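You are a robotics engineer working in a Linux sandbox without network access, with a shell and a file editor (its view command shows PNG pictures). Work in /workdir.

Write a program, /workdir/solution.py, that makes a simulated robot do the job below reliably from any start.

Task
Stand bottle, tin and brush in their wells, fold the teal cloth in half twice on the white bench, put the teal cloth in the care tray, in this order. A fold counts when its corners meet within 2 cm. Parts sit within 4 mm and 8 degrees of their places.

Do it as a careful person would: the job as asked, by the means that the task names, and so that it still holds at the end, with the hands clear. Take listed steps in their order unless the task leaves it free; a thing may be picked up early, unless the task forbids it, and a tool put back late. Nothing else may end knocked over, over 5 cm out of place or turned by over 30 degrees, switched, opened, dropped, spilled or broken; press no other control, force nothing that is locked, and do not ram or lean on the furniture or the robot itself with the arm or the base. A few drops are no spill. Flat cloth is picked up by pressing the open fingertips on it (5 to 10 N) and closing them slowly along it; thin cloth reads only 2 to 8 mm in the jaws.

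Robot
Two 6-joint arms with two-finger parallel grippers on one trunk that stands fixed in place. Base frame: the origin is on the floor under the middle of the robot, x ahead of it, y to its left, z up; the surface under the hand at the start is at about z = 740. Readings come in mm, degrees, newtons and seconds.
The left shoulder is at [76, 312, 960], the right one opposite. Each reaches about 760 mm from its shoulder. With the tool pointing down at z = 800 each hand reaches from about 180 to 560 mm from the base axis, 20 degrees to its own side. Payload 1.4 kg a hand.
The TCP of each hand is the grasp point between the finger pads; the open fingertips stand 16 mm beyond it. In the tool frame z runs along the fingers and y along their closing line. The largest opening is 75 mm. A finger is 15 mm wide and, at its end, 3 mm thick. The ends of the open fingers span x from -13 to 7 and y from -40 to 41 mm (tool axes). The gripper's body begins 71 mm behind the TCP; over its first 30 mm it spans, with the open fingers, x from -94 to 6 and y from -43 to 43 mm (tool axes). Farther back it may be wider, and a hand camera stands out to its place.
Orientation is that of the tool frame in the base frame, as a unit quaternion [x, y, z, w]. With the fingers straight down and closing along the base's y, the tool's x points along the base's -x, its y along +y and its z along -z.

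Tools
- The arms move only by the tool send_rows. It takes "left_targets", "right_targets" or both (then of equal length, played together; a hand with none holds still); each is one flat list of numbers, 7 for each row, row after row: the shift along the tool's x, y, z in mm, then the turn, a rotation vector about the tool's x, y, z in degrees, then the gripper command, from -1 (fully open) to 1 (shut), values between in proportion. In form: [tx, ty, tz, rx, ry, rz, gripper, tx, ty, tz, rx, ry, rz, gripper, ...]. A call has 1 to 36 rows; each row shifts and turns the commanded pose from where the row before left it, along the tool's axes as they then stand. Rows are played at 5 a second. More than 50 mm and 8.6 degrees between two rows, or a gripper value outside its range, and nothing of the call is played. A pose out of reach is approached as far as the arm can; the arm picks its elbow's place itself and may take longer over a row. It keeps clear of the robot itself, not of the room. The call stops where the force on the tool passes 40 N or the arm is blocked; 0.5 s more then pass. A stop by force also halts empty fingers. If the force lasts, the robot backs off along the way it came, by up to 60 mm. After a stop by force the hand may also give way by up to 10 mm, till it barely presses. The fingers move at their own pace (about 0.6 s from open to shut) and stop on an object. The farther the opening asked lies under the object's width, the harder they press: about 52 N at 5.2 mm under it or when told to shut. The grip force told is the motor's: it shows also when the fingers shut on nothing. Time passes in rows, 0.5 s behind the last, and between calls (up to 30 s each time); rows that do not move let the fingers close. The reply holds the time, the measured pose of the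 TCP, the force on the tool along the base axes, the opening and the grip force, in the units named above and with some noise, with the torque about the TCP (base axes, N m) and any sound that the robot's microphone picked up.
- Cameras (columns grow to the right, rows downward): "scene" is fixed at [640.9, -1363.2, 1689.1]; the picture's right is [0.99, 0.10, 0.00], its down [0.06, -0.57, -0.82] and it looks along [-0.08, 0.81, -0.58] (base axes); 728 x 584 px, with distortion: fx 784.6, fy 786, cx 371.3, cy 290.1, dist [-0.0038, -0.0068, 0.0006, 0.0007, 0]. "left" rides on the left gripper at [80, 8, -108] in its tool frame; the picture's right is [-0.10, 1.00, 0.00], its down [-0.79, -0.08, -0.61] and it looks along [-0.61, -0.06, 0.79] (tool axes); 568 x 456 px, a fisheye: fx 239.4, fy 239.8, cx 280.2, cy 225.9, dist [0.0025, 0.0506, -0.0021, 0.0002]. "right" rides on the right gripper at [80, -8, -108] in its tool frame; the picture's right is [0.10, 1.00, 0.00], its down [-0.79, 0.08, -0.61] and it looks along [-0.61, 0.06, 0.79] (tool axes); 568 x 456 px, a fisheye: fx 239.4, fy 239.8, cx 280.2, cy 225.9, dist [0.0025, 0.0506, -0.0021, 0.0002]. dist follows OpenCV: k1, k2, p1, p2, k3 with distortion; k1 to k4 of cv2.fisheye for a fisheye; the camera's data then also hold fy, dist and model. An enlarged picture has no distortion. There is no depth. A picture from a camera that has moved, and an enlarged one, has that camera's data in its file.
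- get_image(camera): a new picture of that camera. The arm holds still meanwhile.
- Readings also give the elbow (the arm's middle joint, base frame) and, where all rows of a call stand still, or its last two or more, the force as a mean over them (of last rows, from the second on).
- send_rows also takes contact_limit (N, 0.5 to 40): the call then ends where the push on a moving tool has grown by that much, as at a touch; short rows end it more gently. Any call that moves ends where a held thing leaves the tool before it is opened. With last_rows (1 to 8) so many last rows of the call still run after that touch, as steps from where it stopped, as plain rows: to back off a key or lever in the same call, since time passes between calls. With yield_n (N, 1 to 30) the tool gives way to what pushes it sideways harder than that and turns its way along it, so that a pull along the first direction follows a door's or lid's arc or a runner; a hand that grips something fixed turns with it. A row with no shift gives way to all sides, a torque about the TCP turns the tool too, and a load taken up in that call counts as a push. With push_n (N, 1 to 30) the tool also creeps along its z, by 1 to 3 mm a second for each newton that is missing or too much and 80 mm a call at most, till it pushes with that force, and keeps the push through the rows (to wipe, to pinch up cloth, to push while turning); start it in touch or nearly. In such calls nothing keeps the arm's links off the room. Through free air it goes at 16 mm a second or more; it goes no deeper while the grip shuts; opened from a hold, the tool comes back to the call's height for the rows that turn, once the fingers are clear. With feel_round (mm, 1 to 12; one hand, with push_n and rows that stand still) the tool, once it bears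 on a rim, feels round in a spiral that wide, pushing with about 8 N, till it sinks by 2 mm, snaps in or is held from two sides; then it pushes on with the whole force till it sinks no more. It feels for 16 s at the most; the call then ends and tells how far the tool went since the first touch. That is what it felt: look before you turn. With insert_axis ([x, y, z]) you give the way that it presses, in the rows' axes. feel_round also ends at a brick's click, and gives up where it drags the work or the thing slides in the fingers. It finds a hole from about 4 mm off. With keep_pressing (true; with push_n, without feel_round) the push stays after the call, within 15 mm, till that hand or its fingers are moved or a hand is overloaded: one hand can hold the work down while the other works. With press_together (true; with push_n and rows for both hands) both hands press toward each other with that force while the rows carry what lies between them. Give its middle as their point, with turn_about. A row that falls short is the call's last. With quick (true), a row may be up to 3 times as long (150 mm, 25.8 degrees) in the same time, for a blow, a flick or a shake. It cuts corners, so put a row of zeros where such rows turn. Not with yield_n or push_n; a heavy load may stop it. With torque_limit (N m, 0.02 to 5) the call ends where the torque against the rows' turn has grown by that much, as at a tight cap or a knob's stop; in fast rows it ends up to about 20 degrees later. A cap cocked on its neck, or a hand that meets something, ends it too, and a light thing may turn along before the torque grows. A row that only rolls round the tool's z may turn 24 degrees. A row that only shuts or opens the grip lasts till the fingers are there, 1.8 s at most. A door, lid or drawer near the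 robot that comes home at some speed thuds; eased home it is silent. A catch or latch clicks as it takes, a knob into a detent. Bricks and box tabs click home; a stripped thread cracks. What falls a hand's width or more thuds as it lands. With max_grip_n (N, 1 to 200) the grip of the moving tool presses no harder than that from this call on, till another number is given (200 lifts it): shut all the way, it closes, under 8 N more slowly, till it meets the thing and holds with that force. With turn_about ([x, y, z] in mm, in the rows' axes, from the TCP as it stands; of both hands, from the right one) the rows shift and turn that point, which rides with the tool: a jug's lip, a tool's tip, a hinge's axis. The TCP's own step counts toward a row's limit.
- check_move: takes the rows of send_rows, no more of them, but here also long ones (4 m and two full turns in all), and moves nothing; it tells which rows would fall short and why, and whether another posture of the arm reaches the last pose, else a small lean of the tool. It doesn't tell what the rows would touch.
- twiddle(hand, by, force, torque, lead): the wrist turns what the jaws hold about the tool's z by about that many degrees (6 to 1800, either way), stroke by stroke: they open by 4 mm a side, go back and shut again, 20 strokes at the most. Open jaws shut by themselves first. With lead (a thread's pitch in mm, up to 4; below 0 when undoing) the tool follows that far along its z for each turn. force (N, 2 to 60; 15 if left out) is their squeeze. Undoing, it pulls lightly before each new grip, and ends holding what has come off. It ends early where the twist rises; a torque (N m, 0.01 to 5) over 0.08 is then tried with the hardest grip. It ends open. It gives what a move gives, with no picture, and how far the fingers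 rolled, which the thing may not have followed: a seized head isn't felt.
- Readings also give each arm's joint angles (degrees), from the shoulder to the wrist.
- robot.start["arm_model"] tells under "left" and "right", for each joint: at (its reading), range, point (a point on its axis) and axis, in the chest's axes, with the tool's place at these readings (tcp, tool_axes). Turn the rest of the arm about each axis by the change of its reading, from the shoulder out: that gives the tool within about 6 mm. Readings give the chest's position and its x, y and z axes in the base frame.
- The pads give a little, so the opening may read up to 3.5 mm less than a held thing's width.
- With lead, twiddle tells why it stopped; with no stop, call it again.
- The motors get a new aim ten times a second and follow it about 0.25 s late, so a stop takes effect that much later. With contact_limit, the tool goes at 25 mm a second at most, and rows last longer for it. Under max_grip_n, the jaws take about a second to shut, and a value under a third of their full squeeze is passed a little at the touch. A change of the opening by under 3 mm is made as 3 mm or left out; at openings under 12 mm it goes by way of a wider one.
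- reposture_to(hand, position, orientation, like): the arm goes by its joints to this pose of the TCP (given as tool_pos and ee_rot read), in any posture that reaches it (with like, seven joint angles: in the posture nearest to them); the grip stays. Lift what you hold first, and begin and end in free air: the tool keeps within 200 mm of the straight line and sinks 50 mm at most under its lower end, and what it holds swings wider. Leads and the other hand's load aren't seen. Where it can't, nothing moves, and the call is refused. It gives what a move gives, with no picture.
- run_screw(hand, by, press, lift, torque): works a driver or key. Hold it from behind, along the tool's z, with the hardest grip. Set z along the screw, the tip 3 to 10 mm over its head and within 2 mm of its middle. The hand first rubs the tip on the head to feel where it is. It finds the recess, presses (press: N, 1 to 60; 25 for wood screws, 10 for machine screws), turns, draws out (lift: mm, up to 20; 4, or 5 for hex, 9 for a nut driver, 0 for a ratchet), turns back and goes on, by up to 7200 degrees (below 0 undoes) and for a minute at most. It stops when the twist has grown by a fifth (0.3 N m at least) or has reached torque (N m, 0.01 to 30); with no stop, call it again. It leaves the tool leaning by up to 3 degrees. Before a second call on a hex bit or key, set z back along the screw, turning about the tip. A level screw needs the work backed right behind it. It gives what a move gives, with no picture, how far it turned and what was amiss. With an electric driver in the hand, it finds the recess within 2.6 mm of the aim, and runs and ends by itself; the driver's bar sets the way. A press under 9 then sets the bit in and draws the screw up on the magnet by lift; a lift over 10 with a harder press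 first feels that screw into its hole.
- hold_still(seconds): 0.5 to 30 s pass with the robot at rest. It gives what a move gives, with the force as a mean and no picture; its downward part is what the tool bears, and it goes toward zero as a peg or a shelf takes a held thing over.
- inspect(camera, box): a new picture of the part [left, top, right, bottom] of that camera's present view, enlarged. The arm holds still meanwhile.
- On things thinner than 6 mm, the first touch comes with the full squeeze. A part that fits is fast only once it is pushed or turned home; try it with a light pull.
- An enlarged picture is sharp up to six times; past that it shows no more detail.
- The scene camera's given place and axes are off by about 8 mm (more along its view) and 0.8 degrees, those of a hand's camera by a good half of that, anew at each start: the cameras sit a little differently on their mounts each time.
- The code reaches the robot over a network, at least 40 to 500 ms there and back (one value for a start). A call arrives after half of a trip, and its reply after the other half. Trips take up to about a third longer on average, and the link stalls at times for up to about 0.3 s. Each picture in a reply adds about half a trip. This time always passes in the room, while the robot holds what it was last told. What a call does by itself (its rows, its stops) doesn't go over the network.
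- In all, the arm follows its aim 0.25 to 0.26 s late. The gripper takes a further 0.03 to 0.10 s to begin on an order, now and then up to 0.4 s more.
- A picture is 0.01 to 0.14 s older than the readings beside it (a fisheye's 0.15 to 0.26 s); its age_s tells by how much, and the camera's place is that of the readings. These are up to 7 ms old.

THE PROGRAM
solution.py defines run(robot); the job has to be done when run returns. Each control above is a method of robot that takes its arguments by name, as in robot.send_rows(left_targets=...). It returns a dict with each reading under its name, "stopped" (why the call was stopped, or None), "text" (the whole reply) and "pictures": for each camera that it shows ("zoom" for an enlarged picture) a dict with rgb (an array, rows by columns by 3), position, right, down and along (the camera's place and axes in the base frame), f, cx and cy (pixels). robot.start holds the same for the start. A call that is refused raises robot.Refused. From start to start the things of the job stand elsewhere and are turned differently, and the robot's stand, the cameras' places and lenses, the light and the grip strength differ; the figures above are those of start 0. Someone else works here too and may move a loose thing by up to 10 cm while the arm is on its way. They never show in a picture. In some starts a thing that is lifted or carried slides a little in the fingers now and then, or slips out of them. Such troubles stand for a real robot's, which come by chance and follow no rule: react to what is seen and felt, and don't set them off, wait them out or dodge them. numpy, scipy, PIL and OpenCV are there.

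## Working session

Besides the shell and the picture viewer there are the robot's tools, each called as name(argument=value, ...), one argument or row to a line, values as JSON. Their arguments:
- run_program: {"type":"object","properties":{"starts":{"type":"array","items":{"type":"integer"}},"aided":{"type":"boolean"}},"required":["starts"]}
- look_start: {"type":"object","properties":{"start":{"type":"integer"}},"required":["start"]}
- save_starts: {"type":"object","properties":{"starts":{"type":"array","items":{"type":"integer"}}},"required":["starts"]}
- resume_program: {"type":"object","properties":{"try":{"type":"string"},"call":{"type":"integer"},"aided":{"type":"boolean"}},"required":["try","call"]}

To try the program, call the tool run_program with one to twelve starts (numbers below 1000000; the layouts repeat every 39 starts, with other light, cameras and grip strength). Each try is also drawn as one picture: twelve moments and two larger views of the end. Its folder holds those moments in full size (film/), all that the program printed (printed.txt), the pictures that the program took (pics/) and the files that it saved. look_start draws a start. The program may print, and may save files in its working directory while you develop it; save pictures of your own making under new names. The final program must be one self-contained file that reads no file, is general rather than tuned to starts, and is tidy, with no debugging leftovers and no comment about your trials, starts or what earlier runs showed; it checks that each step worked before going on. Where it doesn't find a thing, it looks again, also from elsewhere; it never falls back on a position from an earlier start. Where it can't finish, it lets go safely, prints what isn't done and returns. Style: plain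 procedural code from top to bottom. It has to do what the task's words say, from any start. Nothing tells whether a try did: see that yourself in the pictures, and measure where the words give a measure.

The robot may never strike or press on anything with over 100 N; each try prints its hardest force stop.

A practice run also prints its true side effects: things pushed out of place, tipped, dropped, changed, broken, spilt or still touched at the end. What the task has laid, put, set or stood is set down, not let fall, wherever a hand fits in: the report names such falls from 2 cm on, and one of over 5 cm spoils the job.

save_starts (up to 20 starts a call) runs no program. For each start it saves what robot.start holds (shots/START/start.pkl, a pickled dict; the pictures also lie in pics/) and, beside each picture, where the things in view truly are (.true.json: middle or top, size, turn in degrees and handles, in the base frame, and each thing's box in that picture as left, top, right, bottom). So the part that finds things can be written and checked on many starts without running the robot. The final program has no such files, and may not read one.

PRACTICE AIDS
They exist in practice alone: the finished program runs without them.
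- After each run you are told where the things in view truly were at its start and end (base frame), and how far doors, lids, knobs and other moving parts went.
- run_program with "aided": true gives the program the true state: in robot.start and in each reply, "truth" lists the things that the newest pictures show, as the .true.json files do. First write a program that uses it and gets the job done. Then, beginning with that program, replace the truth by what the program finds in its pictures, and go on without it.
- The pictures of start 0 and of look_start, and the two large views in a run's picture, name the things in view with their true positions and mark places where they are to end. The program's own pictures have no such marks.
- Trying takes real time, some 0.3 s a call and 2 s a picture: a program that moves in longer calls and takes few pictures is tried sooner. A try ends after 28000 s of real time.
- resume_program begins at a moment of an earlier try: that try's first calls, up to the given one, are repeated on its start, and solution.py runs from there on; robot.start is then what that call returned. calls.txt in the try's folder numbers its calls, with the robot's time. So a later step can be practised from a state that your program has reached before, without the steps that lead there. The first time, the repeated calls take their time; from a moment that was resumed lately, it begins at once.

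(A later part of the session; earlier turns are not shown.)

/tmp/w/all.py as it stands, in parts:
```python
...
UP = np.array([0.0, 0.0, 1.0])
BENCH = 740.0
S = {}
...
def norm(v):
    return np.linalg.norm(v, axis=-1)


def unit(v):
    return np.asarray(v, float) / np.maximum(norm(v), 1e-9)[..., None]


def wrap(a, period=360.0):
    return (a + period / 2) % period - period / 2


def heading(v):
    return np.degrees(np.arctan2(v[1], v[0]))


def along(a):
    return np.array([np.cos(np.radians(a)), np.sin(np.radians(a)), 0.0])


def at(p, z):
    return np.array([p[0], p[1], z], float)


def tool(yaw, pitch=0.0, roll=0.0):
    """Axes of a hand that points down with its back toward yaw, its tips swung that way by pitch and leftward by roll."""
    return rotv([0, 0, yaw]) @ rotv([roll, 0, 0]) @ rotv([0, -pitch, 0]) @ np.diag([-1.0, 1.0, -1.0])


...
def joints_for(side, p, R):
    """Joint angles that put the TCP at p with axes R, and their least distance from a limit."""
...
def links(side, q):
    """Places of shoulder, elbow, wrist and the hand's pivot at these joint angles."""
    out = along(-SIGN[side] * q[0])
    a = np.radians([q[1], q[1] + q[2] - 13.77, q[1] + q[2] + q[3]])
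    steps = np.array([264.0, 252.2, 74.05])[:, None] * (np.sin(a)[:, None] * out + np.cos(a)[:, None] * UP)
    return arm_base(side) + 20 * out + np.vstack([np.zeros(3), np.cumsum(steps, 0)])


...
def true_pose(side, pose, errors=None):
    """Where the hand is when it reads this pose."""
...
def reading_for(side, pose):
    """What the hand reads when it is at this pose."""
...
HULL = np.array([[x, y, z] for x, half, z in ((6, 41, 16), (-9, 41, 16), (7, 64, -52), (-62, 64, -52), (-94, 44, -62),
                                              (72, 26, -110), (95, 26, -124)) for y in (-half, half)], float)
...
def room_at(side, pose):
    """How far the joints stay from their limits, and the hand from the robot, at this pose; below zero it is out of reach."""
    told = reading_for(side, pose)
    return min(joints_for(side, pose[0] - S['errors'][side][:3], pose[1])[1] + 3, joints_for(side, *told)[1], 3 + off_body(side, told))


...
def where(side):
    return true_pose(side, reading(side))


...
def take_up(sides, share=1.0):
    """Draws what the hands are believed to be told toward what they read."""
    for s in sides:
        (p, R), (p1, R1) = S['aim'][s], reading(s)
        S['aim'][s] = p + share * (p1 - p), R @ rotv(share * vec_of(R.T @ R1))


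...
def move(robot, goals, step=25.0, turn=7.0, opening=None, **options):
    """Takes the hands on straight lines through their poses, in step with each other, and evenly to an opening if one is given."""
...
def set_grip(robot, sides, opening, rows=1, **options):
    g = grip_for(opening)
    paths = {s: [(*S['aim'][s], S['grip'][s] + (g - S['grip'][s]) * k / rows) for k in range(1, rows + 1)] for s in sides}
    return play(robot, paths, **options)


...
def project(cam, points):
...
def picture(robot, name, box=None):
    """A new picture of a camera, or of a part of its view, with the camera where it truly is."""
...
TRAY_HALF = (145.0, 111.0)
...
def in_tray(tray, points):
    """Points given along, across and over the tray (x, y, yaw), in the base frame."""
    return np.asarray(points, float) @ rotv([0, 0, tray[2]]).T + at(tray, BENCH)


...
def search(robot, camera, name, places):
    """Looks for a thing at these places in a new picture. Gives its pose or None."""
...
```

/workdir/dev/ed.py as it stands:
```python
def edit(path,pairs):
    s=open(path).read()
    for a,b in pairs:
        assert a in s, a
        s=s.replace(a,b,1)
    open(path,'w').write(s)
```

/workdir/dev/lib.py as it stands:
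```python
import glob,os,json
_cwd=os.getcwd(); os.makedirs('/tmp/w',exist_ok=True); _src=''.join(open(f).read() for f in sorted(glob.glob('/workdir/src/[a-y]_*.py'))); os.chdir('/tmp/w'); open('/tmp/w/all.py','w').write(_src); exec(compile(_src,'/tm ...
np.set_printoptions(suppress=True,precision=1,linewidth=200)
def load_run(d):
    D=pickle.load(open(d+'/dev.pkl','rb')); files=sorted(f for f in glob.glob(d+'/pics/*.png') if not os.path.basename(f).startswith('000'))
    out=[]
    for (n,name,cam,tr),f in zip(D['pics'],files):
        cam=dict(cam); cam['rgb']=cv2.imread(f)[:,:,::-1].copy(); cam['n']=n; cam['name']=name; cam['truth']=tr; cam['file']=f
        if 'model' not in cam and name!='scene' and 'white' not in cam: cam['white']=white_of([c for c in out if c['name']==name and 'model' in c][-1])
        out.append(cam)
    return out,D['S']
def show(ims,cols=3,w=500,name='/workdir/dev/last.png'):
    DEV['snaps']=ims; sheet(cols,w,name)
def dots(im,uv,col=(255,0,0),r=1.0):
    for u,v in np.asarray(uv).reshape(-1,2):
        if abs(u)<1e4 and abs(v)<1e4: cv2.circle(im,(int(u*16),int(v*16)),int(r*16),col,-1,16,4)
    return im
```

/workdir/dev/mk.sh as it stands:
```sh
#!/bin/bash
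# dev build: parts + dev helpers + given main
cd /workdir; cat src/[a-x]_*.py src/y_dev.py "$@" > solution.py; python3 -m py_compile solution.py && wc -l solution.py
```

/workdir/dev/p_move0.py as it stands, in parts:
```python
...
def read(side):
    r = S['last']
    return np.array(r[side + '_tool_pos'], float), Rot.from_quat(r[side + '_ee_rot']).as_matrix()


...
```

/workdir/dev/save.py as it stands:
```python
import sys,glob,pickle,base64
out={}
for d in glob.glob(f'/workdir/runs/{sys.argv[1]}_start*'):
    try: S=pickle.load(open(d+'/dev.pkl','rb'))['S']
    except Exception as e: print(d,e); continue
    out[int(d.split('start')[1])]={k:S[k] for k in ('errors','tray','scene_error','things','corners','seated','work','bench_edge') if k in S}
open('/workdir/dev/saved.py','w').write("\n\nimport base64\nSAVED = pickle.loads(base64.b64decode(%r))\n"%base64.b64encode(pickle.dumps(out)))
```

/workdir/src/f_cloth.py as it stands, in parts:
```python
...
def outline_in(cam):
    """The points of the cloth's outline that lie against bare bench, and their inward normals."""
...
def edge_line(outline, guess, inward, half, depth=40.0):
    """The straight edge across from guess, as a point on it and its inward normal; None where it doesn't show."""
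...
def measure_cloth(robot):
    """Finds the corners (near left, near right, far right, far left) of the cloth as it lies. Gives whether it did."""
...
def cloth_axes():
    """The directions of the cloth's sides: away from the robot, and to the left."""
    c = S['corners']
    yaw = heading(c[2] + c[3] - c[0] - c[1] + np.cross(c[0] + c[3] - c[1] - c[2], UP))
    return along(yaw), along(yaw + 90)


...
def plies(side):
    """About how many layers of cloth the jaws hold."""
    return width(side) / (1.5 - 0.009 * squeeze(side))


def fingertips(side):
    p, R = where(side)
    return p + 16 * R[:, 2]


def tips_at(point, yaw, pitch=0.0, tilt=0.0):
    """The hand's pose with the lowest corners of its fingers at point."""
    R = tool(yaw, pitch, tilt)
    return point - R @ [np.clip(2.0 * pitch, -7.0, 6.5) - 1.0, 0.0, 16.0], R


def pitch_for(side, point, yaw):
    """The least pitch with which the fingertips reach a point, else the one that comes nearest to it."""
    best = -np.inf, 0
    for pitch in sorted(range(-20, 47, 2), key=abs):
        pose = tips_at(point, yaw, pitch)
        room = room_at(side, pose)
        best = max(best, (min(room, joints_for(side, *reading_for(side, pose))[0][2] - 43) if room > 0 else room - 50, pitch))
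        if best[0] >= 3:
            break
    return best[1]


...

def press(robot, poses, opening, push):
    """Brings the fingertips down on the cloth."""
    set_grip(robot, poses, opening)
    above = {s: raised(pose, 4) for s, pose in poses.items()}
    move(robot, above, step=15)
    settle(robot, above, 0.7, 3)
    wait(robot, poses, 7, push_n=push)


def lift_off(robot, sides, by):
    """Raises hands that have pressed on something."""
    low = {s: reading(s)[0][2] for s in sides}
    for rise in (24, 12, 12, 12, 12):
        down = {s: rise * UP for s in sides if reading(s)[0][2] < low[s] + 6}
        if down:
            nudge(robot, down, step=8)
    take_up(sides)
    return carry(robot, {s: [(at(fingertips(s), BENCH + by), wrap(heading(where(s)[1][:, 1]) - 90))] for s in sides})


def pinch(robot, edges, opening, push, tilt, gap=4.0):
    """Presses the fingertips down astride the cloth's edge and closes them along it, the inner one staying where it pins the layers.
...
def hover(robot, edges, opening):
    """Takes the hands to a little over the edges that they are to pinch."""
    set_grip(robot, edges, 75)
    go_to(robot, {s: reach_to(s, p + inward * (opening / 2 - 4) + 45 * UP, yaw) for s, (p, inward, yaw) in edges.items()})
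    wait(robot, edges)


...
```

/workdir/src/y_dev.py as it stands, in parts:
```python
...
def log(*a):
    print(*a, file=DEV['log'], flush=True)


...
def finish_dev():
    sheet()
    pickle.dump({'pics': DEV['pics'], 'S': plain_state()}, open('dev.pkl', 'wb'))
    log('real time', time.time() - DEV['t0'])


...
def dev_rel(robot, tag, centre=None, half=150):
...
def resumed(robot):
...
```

View /workdir/runs/029_start70/sheet.png

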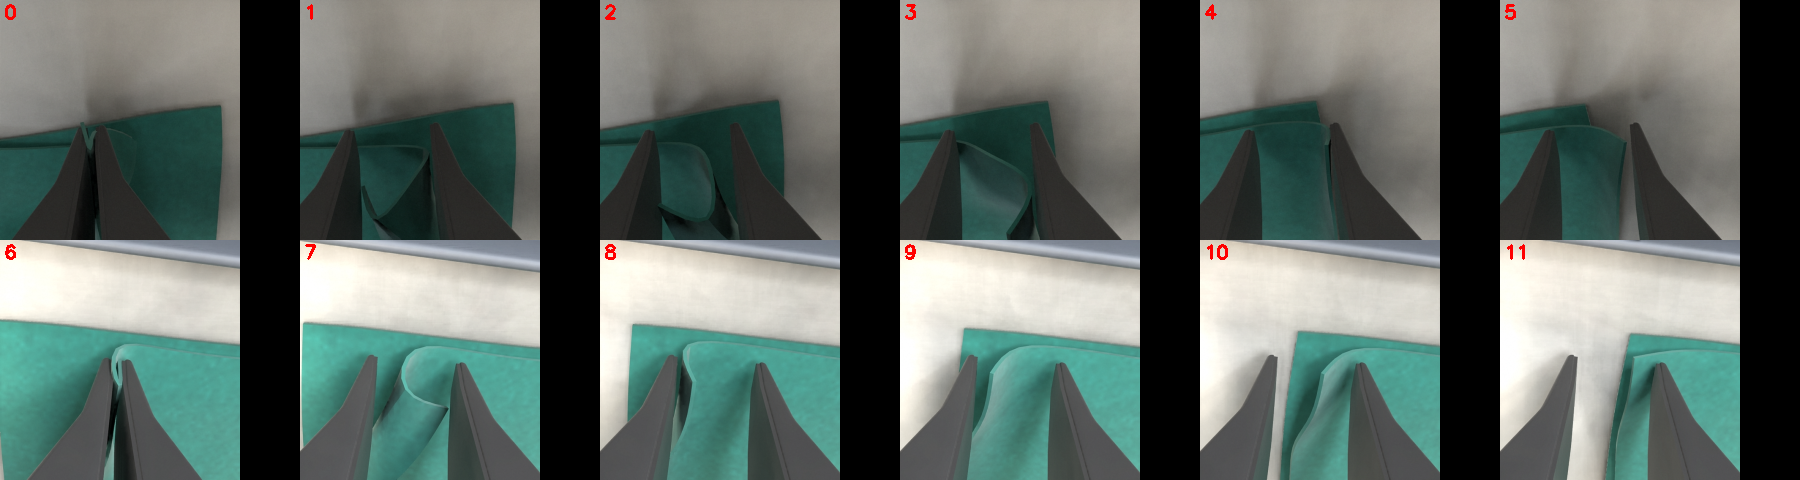

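```bash
cd /workdir && cp src/f_cloth.py dev/f_cloth_v2.py && cp dev/f_cloth_v1.py src/f_cloth.py && cat > /tmp/e3.py <<'EOF'
import sys; sys.path.insert(0,'/workdir/dev')
from ed import edit
s=open('src/f_cloth.py').read()
a=s.index('def pitch_for'); b=s.index('def press(')
s=s[:a]+'''def pitch_for(side, point, yaw, tilt=0.0):
    """The least pitch with which the fingertips reach a point, else the one that comes nearest to it."""
    best = -np.inf, 0
    for pitch in sorted(range(-20, 47, 2), key=abs):
        pose = tips_at(point, yaw, pitch, tilt)
        room = room_at(side, pose)
        best = max(best, (min(room, joints_for(side, *reading_for(side, pose))[0][2] - 43) if room > 0 else room - 50, pitch))
        if best[0] >= 3:
            break
    return best[1]


def reach_to(side, point, yaw, tilt=0.0):
    return tips_at(point, yaw, pitch_for(side, point, yaw, tilt), tilt)


def angles_of(R):
    """Yaw, tilt and pitch of a hand with these axes."""
    yaw = wrap(heading(R[:, 1]) - 90)
    return yaw, np.degrees(np.arcsin(R[2, 1])), np.degrees(np.arcsin(R[:, 2] @ along(yaw)))


def carry(robot, tracks, step=16.0, opening=None):
    """Takes the fingertips through their points, each with a yaw and perhaps a tilt, the hands pitched no more than their reach asks."""
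    rows, first = {}, {}
    for s in tracks:
        p, R = true_pose(s, S['aim'][s])
        yaw, tilt, first[s] = angles_of(R)
        rows[s] = [np.r_[p - tips_at(np.zeros(3), yaw, first[s], tilt)[0], yaw, tilt]]
    for there in zip(*tracks.values()):
        there = {s: np.r_[(*point, 0.0)][:5] for s, point in zip(tracks, there)}
        n = int(max(max(norm((there[s] - rows[s][-1])[:3]) / step, norm((there[s] - rows[s][-1])[3:]) / 4) for s in tracks)) + 1
        for s in tracks:
            rows[s] += list(np.linspace(rows[s][-1], there[s], n + 1)[1:])
    goals = {}
    for s in tracks:
        need = np.array([first[s]] + [pitch_for(s, row[:3], *row[3:]) for row in rows[s][1:]])
        ease = 3.0 * np.abs(np.subtract.outer(*[np.arange(len(need))] * 2))
        pitches = np.maximum(need - ease, 0).max(1) + np.minimum(need + ease, 0).min(1)
        goals[s] = [tips_at(row[:3], row[3], pitch, row[4]) for row, pitch in zip(rows[s][1:], pitches[1:])]
    move(robot, goals, step=45.0, turn=8.0, opening=opening)
    return {s: poses[-1] for s, poses in goals.items()}


'''+s[b:]
open('src/f_cloth.py','w').write(s)
edit('src/f_cloth.py',[
("""    take_up(sides)
    return carry(robot, {s: [(at(fingertips(s), BENCH + by), wrap(heading(where(s)[1][:, 1]) - 90))] for s in sides})""",
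"""    take_up(sides)
    return carry(robot, {s: [(at(fingertips(s), BENCH + by), *angles_of(where(s)[1])[:2])] for s in sides})"""),
])
EOF
python3 /tmp/e3.py; python3 dev/save.py 025; cat > dev/m15.py <<'EOF'


def stow_cloth(robot, opening=37.0, gap=9.0, push=13, tilt=8.5, lean=55):
    side = 'right'
    ahead, left = cloth_axes()
    yaw, c = heading(ahead), S['corners']
    point = (c[1] + c[2]) / 2
    hover(robot, {side: (point, left, yaw)}, opening)
    line = edge_line(outline_in(picture(robot, side)), point, left, 20.0)
    dev_rel(robot, 'hover')
    pinch(robot, {side: (line[0], left, yaw)}, opening, push, tilt, gap)
    dev_rel(robot, 'pinched %.1f' % plies(side))
    lift_off(robot, [side], 8)
    dev_rel(robot, 'lifted')
    goal, turn = in_tray(S['tray'], [-34, 0, 4]), S['tray'][2]
    back = along(turn + 90)
    start = at(fingertips(side), BENCH)
    run = (start - goal) @ back - TRAY_HALF[1]
    points = [(start - 20 * back + 14 * UP, lean), (goal + (TRAY_HALF[1] + 0.4 * run) * back + 40 * UP, lean), (goal + (TRAY_HALF[1] + 10) * back + 55 * UP, lean),
              (goal + 40 * back + 55 * UP, lean), (goal - 20 * back + 50 * UP, lean), (goal - 58 * back + 40 * UP, lean), (goal - 58 * back + 14 * UP, 30)]
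    for i, (p, t) in enumerate(points):
        carry(robot, {side: [(p, turn, t)]}, 14.0)
        dev_rel(robot, f'p{i}')
    set_grip(robot, [side], 24)
    dev_rel(robot, 'opened')
    carry(robot, {side: [(at(fingertips(side), BENCH + 90) - 20 * back, turn)]})
    dev_rel(robot, 'up')
    return True


def run(robot):
    try:
        resumed(robot)
        S['corners'] = np.array([[335, 274, 741], [317, 55, 741], [492, 46, 741], [497, 225, 741.]])
        measure_cloth(robot) and stow_cloth(robot)
    finally:
        finish_dev()
EOF
dev/mk.sh dev/saved.py dev/m15.py
```

```text
2168 solution.py
```

resume_program(
  try="025_start9",
  call=100,
  aided=true,
)

```text
start 9: the program ran to its end; ended at 215 s after 42 calls; force stops 0; side effects: none; picture: runs/030_start9/film.png
truly, at the start (base frame, mm): polish bottle middle [583.0, 402.0, 797.0], turned 16.0 degrees; wax tin middle [348.0, 379.0, 756.0], turned -12.0 degrees; upholstery brush middle [430.0, 552.0, 758.0], turned 23.0 degrees; teal cloth middle [472.0, 139.0, 741.0], its own corners [[297.0, 318.0, 741.0], [297.0, -25.0, 741.0], [638.0, -33.0, 741.0], [639.0, 311.0, 741.0]], 100% lying open; white bench top [595.0, 135.0, 740.0], turned -90.0 degrees; care tray top [411.0, -175.0, 744.0], turned -90.0 degrees; care tray middle [445.0, -175.0, 752.0], turned -90.0 degrees
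truly, at the end (base frame, mm): polish bottle middle [583.0, 402.0, 797.0], turned 16.0 degrees; wax tin middle [348.0, 379.0, 756.0], turned -12.0 degrees; upholstery brush middle [430.0, 552.0, 758.0], turned 23.0 degrees; teal cloth middle [396.0, -182.0, 749.0], its own corners [[460.0, -86.0, 745.0], [459.0, -79.0, 747.0], [465.0, -93.0, 754.0], [447.0, -87.0, 745.0]], 27% lying open; white bench top [595.0, 135.0, 740.0], turned -90.0 degrees; care tray top [411.0, -175.0, 744.0], turned -90.0 degrees; care tray middle [445.0, -175.0, 752.0], turned -90.0 degrees; notebook middle [815.0, -285.0, 746.0], turned -10.0 degrees
hover c3 [473, 208, 741] [[14,-3,0],[12,4,1],[18,-5,17]] max 25
pinched 3.0 c3 [477, 213, 741] [[15,-2,0],[12,5,1],[19,-5,17]] max 26
lifted c3 [473, 209, 741] [[15,-3,0],[13,4,1],[19,-7,15]] max 25
p0 c3 [448, 208, 741] [[15,0,0],[15,7,1],[17,-3,12]] max 21
p1 c3 [437, 138, 741] [[15,2,0],[14,9,1],[17,0,11]] max 20
p2 c3 [439, 79, 741] [[14,2,0],[14,9,1],[16,0,11]] max 19
p3 c3 [439, 8, 741] [[15,2,0],[15,9,1],[19,-3,5]] max 20
p4 c3 [442, -67, 768] [[15,3,2],[13,9,11],[19,-1,5]] max 20
p5 c3 [447, -87, 745] [[13,1,0],[12,9,2],[17,-4,9]] max 20
p6 c3 [447, -87, 745] [[13,1,0],[12,8,1],[17,-4,9]] max 20
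opened c3 [447, -87, 745] [[13,1,0],[12,8,2],[17,-4,8]] max 19
up c3 [447, -87, 745] [[13,1,0],[12,8,2],[18,-6,9]] max 21
```

View /workdir/runs/030_start9/sheet.png

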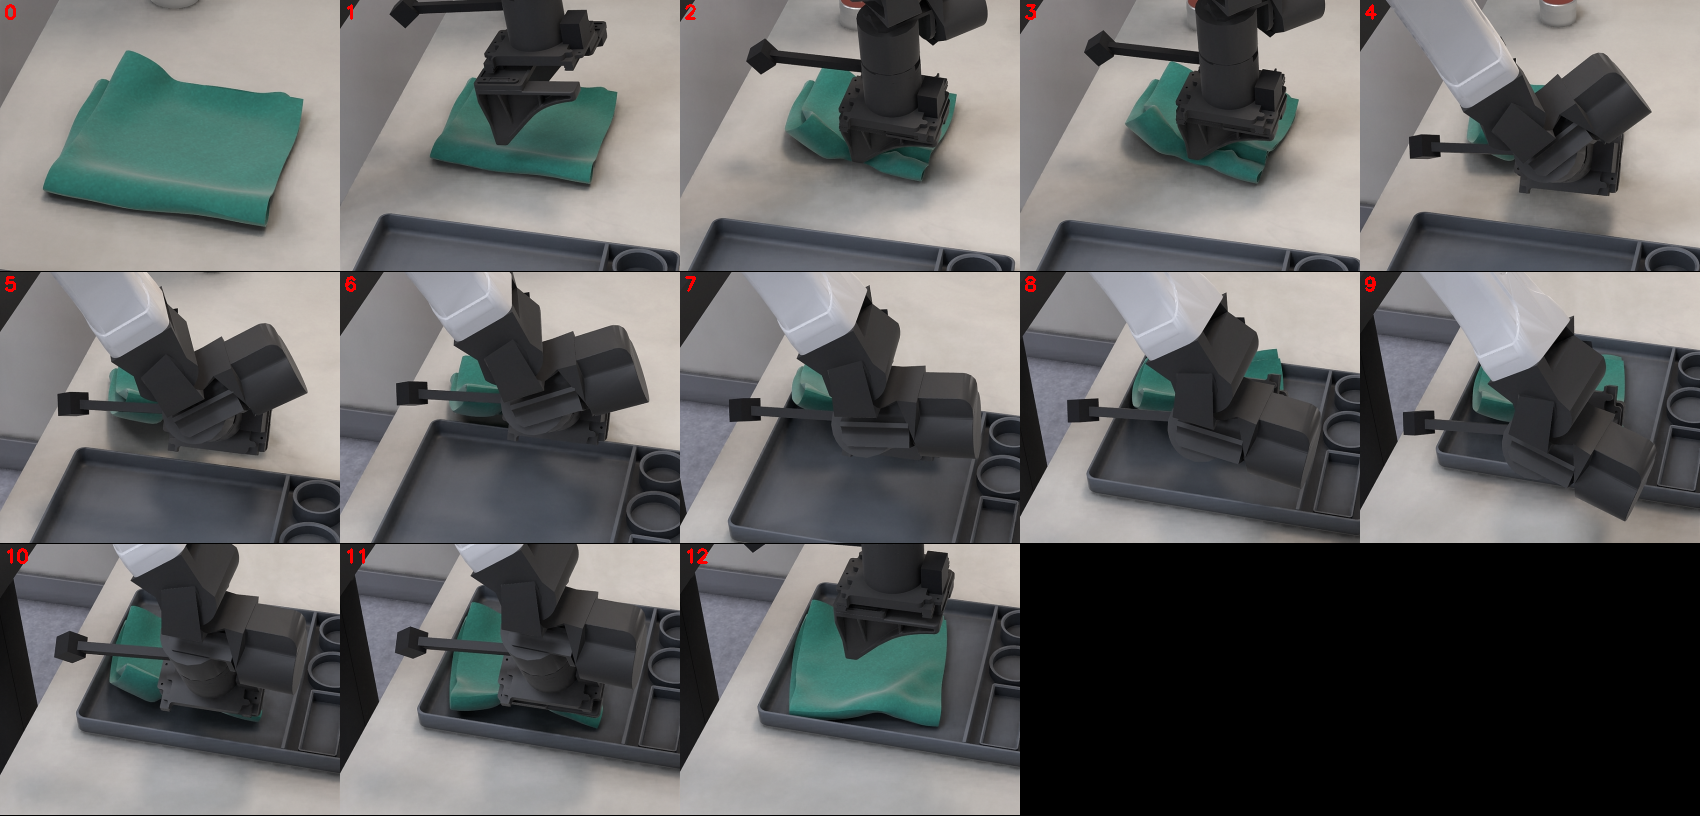

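```bash
cd /workdir && cat > dev/a29.py <<'EOF'
exec(open('/workdir/dev/lib.py').read())
import re
pics,S0=load_run('/workdir/runs/030_start9'); S.update(S0)
L=open('/workdir/runs/030_start9/log.txt').read().split('\n')
ims=[]
for tag,lean in (('p0',55),('p3',55),('p5',55),('p6',30)):
    i=[k for k,l in enumerate(L) if l.startswith(tag)][0]
    n=int(L[i-1].split('#')[1].split()[0]); cam=[c for c in pics if c['n']==n][0]
    p=np.array([float(x) for x in re.search(r'p\[(.*?)\]',L[i-2]).group(1).split()])
    R=tool(S['tray'][2],0,lean)
    q=joints_for('right',p-S['errors']['right'][:3],R)[0]; J=links('right',q)+S['errors']['right'][:3]
    down=unit(J[3]-J[2]); across=along(q[0]+90); fwd=np.cross(across,down); fwd*=np.sign(fwd@along(q[0]))
    im=cv2.resize(cam['rgb'],None,fx=1.5,fy=1.5); im=np.clip(im*1.8,0,255).astype(np.uint8)
    for d,col in ((40,(255,255,0)),(70,(0,255,0)),(100,(255,0,0))):
        ring=J[3]+d*fwd+33*(np.cos(np.arange(0,6.3,.2))[:,None]*down+np.sin(np.arange(0,6.3,.2))[:,None]*across)
        dots(im,project(cam,ring)*1.5,col,2)
    dots(im,project(cam,J)*1.5,(0,255,255),4)
    dots(im,project(cam,HULL@R.T+p)*1.5,(255,0,255),3)
    print(tag,q,J[3]-p,fwd)
    ims.append(im)
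show(ims,2,750)
EOF
python3 dev/a29.py
```

```text
p0 [28.2 54.5 97.7 -6.5 44.  43.5] [  43.2 -136.6   95.4] [0.7 0.4 0.6]
p3 [  1.8  44.5 100.3  32.2  35.1   3.7] [  43.2 -136.6   95.4] [1.  0.  0.1]
p5 [-12.1  52.3  88.5  55.4  36.7 -19.9] [  43.2 -136.6   95.4] [ 0.9 -0.2 -0.3]
p6 [-4.1 43.5 97.6 41.1 60.1 -4.3] [ 43.5 -83.5 144.1] [ 1.  -0.1 -0. ]
```

View /workdir/dev/last.png

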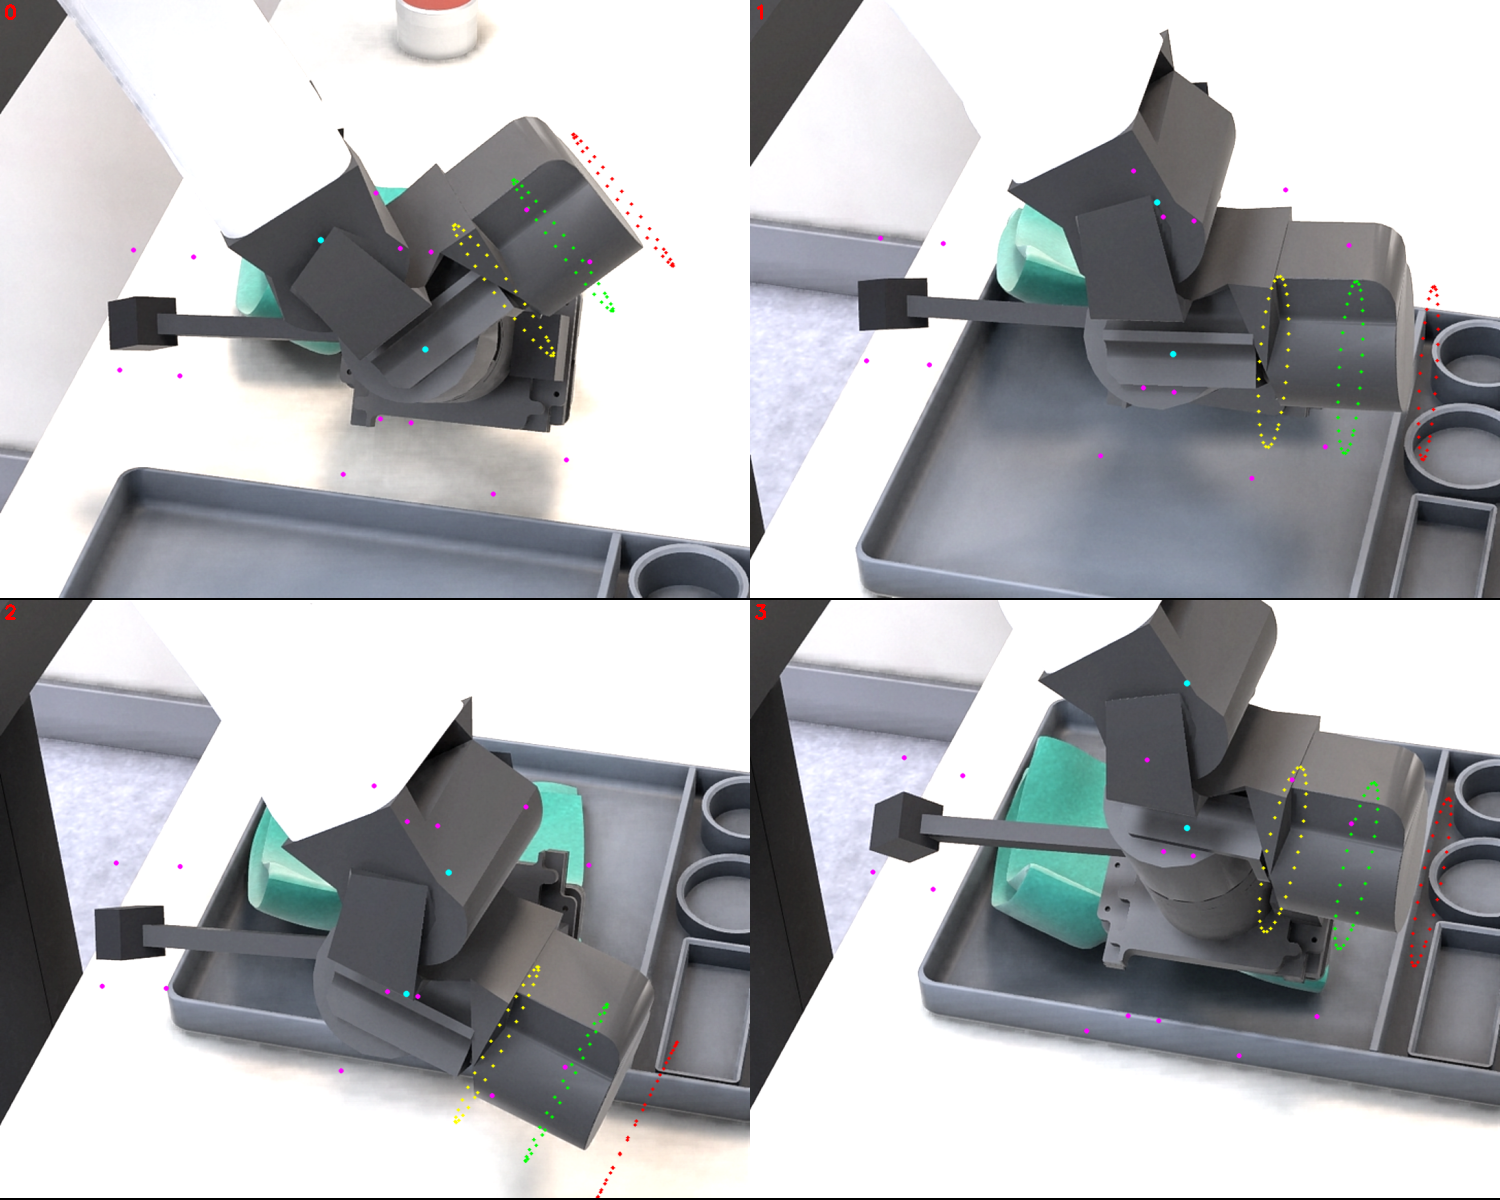

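```bash
cd /workdir; wc -l src/*; cat dev/mk.sh; cat src/a_kin.py src/b_move.py
```

```text
  155 src/a_kin.py
  165 src/b_move.py
  176 src/c_see.py
  376 src/d_survey.py
  229 src/e_plan.py
  238 src/e_things.py
  294 src/e_wells.py
  339 src/f_cloth.py
  155 src/y_dev.py
 2127 total
#!/bin/bash
# dev build: parts + dev helpers + given main
cd /workdir; cat src/[a-x]_*.py src/y_dev.py "$@" > solution.py; python3 -m py_compile solution.py && wc -l solution.py
"""Stows bottle, tin and brush in their wells, folds the cloth twice and lays it in the tray.

Lengths are in mm and angles in degrees. A pose is a pair (place, axes). Poses are planned where they
truly are; a model of each arm's errors, fitted from its camera's pictures, turns them into readings.
"""
import cv2
import numpy as np
from scipy.ndimage import gaussian_filter1d
from scipy.optimize import least_squares
from scipy.spatial import cKDTree
from scipy.spatial.transform import Rotation as Rot

SIDES = ('left', 'right')
SIGN = {'left': 1.0, 'right': -1.0}
UP = np.array([0.0, 0.0, 1.0])
BENCH = 740.0
S = {}


# ---------------------------------------------------------------- geometry and arms

def rotv(v):
    return cv2.Rodrigues(np.radians(np.asarray(v, float)))[0]


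def vec_of(R):
    return Rot.from_matrix(R).as_rotvec(degrees=True)


def norm(v):
    return np.linalg.norm(v, axis=-1)


def unit(v):
    return np.asarray(v, float) / np.maximum(norm(v), 1e-9)[..., None]


def wrap(a, period=360.0):
    return (a + period / 2) % period - period / 2


def heading(v):
    return np.degrees(np.arctan2(v[1], v[0]))


def along(a):
    return np.array([np.cos(np.radians(a)), np.sin(np.radians(a)), 0.0])


def at(p, z):
    return np.array([p[0], p[1], z], float)


def tool(yaw, pitch=0.0, roll=0.0):
    """Axes of a hand that points down with its back toward yaw, its tips swung that way by pitch and leftward by roll."""
    return rotv([0, 0, yaw]) @ rotv([roll, 0, 0]) @ rotv([0, -pitch, 0]) @ np.diag([-1.0, 1.0, -1.0])


def arm_base(side):
    return np.array([60.0, 300.0 * SIGN[side], 960.0])


def joints_for(side, p, R):
    """Joint angles that put the TCP at p with axes R, and their least distance from a limit."""
    z = R[:, 2]
    w = p - 166.4 * z - 44.0 * R[:, 0] - arm_base(side)
    psi = heading(w)
    out, across = along(psi), along(psi + 90)
    pitch = np.arctan2(z @ out, -z[2])
    swing = np.degrees(np.arcsin(np.clip(z @ across, -1, 1)))
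    r = w @ out - 74.05 * np.sin(pitch) - 20.0
    h = w[2] + 74.05 * np.cos(pitch)
    c = (r * r + h * h - 264.0 ** 2 - 252.2 ** 2) / (2 * 264.0 * 252.2)
    bend = np.arccos(np.clip(c, -1, 1))
    lean = np.degrees(np.arctan2(r, h) - np.arctan2(252.2 * np.sin(bend), 264.0 + 252.2 * np.cos(bend)))
    elbow = np.degrees(bend) + 13.77
    wrist = 180 - np.degrees(pitch) - lean - elbow
    x0 = -(out * np.cos(pitch) + UP * np.sin(pitch))
    spin = np.degrees(np.arctan2(-x0 @ R[:, 1], x0 @ R[:, 0]))
    s = SIGN[side]
    stretch = np.degrees(bend) - 12 - 100 * max(c - 1, 0)
    room = min(118 - lean, lean + 88, 175 - elbow, stretch, 88 - abs(wrist), 88 - abs(swing), 118 - abs(spin), 130 - abs(psi))
    return np.array([-s * psi, lean, elbow, wrist, 90 + s * swing, -s * spin]), room


def links(side, q):
    """Places of shoulder, elbow, wrist and the hand's pivot at these joint angles."""
    out = along(-SIGN[side] * q[0])
    a = np.radians([q[1], q[1] + q[2] - 13.77, q[1] + q[2] + q[3]])
    steps = np.array([264.0, 252.2, 74.05])[:, None] * (np.sin(a)[:, None] * out + np.cos(a)[:, None] * UP)
    return arm_base(side) + 20 * out + np.vstack([np.zeros(3), np.cumsum(steps, 0)])


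def pose_for(side, q):
    s = SIGN[side]
    R = tool(-s * q[0], 180 - q[1] - q[2] - q[3]) @ rotv([-s * (q[4] - 90), 0, 0]) @ rotv([0, 0, -s * q[5]])
    return links(side, q)[3] + 166.4 * R[:, 2] + 44.0 * R[:, 0], R


# The errors of an arm: shift of its base (3), offsets of its joints (6), sag of its wrist (1),
# shift and turn of its camera on the mount (6). ERROR_SPREAD is what to expect of each.
ERROR_SPREAD = np.array([15, 8, 5, 1, 0.8, 0.8, 3, 2, 2.5, 0.5, 4, 4, 4, 0.4, 0.4, 0.4])


def joint_errors(q, errors):
    d = errors[3:9].copy()
    d[3] += (0.4 + errors[9]) * np.sin(np.radians(q[1] + q[2] + q[3]))
    return d


def true_pose(side, pose, errors=None):
    """Where the hand is when it reads this pose."""
    errors = S['errors'][side] if errors is None else errors
    q = joints_for(side, *pose)[0]
    p0, R0 = pose_for(side, q)
    p1, R1 = pose_for(side, q + joint_errors(q, errors))
    return pose[0] + p1 - p0 + errors[:3], R1 @ R0.T @ pose[1]


def reading_for(side, pose):
    """What the hand reads when it is at this pose."""
    errors = S['errors'][side]
    p = pose[0] - errors[:3]
    q = joints_for(side, p, pose[1])[0]
    p0, R0 = pose_for(side, q)
    p1, R1 = pose_for(side, q - joint_errors(q, errors))
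    return p + p1 - p0, R1 @ R0.T @ pose[1]


# Outermost points of fingers, gripper body and camera in the tool frame.
HULL = np.array([[x, y, z] for x, half, z in ((6, 41, 16), (-9, 41, 16), (7, 64, -52), (-62, 64, -52), (-94, 44, -62),
                                              (72, 26, -110), (95, 26, -124)) for y in (-half, half)], float)


def off_body(side, pose):
    """How far a hand that reads this pose keeps off the robot's stand and the arm's base, beyond what the robot allows."""
    points = HULL @ pose[1].T + pose[0]
    d = points[:, ::2] - [150.0, 850.0]
    return min((norm(np.maximum(d, 0)) + np.minimum(d.max(1), 0)).min(), norm((points - arm_base(side))[:, :2]).min() - 55) - 16


def room_at(side, pose):
    """How far the joints stay from their limits, and the hand from the robot, at this pose; below zero it is out of reach."""
    told = reading_for(side, pose)
    return min(joints_for(side, pose[0] - S['errors'][side][:3], pose[1])[1] + 3, joints_for(side, *told)[1], 3 + off_body(side, told))


def leaned(side, pose, room=4.0, most=60):
    """The pose with the fingertips swung away from the arm's base by no more than its reach asks."""
    across = along(heading(pose[0] - arm_base(side)) + 90)
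    for lean in range(0, most + 1, 2):
        R = rotv(-across * lean) @ pose[1]
        if room_at(side, (pose[0], R)) >= room:
            break
    return pose[0], R


# ---------------------------------------------------------------- moving

def note(reply):
    if 'left_tool_pos' in reply:
        S['last'] = reply
    return reply


def reading(side):
    r = S['last']
    return np.array(r[side + '_tool_pos'], float), Rot.from_quat(r[side + '_ee_rot']).as_matrix()


def where(side):
    return true_pose(side, reading(side))


def width(side):
    return S['last'][side + '_gripper_width']


def force(side):
    return np.array(S['last'][side + '_contact_force'], float)


def grip_for(opening):
    return float(np.clip(1 - opening / 37.5, -1, 1))


def begin(robot):
    S.clear()
    note(robot.start)
    S['errors'] = {s: np.zeros(16) for s in SIDES}
    S['sightings'] = {s: [] for s in SIDES}
    S['tips'] = {s: [] for s in SIDES}
    S['things'], S['seated'] = {}, []
    S['aim'] = {s: reading(s) for s in SIDES}
    S['grip'] = {s: grip_for(width(s)) if S['last'][s + '_grasp_force'] < 3 else 1.0 for s in SIDES}


def play(robot, paths, **options):
    """Plays rows (reading's place, axes, grip) on one hand or both. Gives why they ended early, or None."""
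    n = max(len(rows) for rows in paths.values())
    paths = {s: rows + rows[-1:] * (n - len(rows)) for s, rows in paths.items()}
    for first in range(0, n, 36):
        targets = {}
        for s, rows in paths.items():
            p, R = S['aim'][s]
            flat = []
            for p1, R1, g in rows[first:first + 36]:
                flat += [*(R.T @ (p1 - p)), *vec_of(R.T @ R1), g]
                p, R = p1, R1
            targets[s + '_targets'] = [round(float(x), 4) for x in flat]
            S['aim'][s], S['grip'][s] = (p, R), g
        why = note(robot.send_rows(**targets, **options))['stopped']
        log_play(paths, options)  #DEV
        if not why and 'push_n' not in options and any(norm(reading(s)[0] - S['aim'][s][0]) > 30 for s in paths):
            why = 'fell short'
        if why or 'push_n' in options:
            take_up(paths)
        if why:
            return why
    return None


def take_up(sides, share=1.0):
    """Draws what the hands are believed to be told toward what they read."""
    for s in sides:
        (p, R), (p1, R1) = S['aim'][s], reading(s)
        S['aim'][s] = p + share * (p1 - p), R @ rotv(share * vec_of(R.T @ R1))


def row_count(a, b, step, turn):
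    return max(norm(b[0] - a[0]) / step, norm(vec_of(a[1].T @ b[1])) / turn)


def straight(a, b, n):
    v = vec_of(a[1].T @ b[1])
    return [(a[0] + (b[0] - a[0]) * k / n, a[1] @ rotv(v * k / n)) for k in range(1, n + 1)]


def by_joints(side, a, b, step, turn):
    qa, qb = joints_for(side, *a)[0], joints_for(side, *b)[0]
    fine = [pose_for(side, qa + (qb - qa) * k / 30) for k in range(31)]
    n = max(1, int(np.ceil(30 * max(row_count(u, v, step, turn) for u, v in zip(fine, fine[1:])))))
    return [pose_for(side, qa + (qb - qa) * k / n) for k in range(1, n + 1)]


def move(robot, goals, step=25.0, turn=7.0, opening=None, **options):
    """Takes the hands on straight lines through their poses, in step with each other, and evenly to an opening if one is given."""
    goals = {s: [reading_for(s, pose) for pose in (g if isinstance(g, list) else [g])] for s, g in goals.items()}
    here = {s: S['aim'][s] for s in goals}
    paths = {s: [] for s in goals}
    for k in range(max(len(g) for g in goals.values())):
        there = {s: g[min(k, len(g) - 1)] for s, g in goals.items()}
        n = max(1, int(np.ceil(max(row_count(here[s], there[s], step, turn) for s in goals))))
        for s in goals:
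            paths[s] += [(*pose, S['grip'][s]) for pose in straight(here[s], there[s], n)]
        here = there
    if opening is not None:
        paths = {s: [(p, R, g + (grip_for(opening) - g) * k / len(rows)) for k, (p, R, g) in enumerate(rows, 1)] for s, rows in paths.items()}
    return play(robot, paths, **options)


def travel(robot, goals, step=40.0, turn=8.0):
    """Takes the hands through free air by their joints, never much below the lower end of a leg."""
    paths = {}
    for s, g in goals.items():
        here, paths[s] = S['aim'][s], []
        for pose in g if isinstance(g, list) else [g]:
            there = reading_for(s, pose)
            floor = min(here[0][2], there[0][2])
            for p, R in by_joints(s, here, there, 0.9 * step, turn)[:-1]:
                for z in np.arange(floor, p[2], -5.0):
                    if joints_for(s, at(p, z), R)[1] > 0:
                        p = at(p, z)
                        break
                paths[s].append((p, R))
            paths[s].append(there)
            here = there
        rows, here = [], S['aim'][s]
        for pose in paths[s]:
            rows += straight(here, pose, max(1, int(np.ceil(row_count(here, pose, 49.0, 8.5)))))
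            here = pose
        paths[s] = [(*pose, S['grip'][s]) for pose in rows]
    why = play(robot, paths)
    take_up(goals, 0.3)
    return why


def nudge(robot, shifts, step=10.0, **options):
    """Shifts the hands by so much from what they were last told."""
    n = max(1, int(np.ceil(max(norm(d) for d in shifts.values()) / step)))
    paths = {s: [(S['aim'][s][0] + d * k / n, S['aim'][s][1], S['grip'][s]) for k in range(1, n + 1)] for s, d in shifts.items()}
    return play(robot, paths, **options)


def correct(robot, goals, gain=1.0, step=10.0):
    """Tells the hands to go as far as they truly are from their poses."""
    paths = {}
    for s, pose in goals.items():
        (p, R), (p1, R1), here = reading_for(s, pose), reading(s), S['aim'][s]
        there = here[0] + gain * (p - p1), rotv(gain * vec_of(R @ R1.T)) @ here[1]
        paths[s] = [(*x, S['grip'][s]) for x in straight(here, there, 1 + int(row_count(here, there, step, 4.0)))]
    return play(robot, paths)


def settle(robot, goals, within=0.8, tries=4):
    """Corrects the hands till they have truly got to their poses."""
    for _ in range(tries):
        off = {s: pose for s, pose in goals.items() if row_count(where(s), pose, within, within) > 1}
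        if not off or correct(robot, off, 0.85):
            break


def set_grip(robot, sides, opening, rows=1, **options):
    g = grip_for(opening)
    paths = {s: [(*S['aim'][s], S['grip'][s] + (g - S['grip'][s]) * k / rows) for k in range(1, rows + 1)] for s in sides}
    return play(robot, paths, **options)


def wait(robot, sides, rows=1, **options):
    return play(robot, {s: [(*S['aim'][s], S['grip'][s])] * rows for s in sides}, **options)
```

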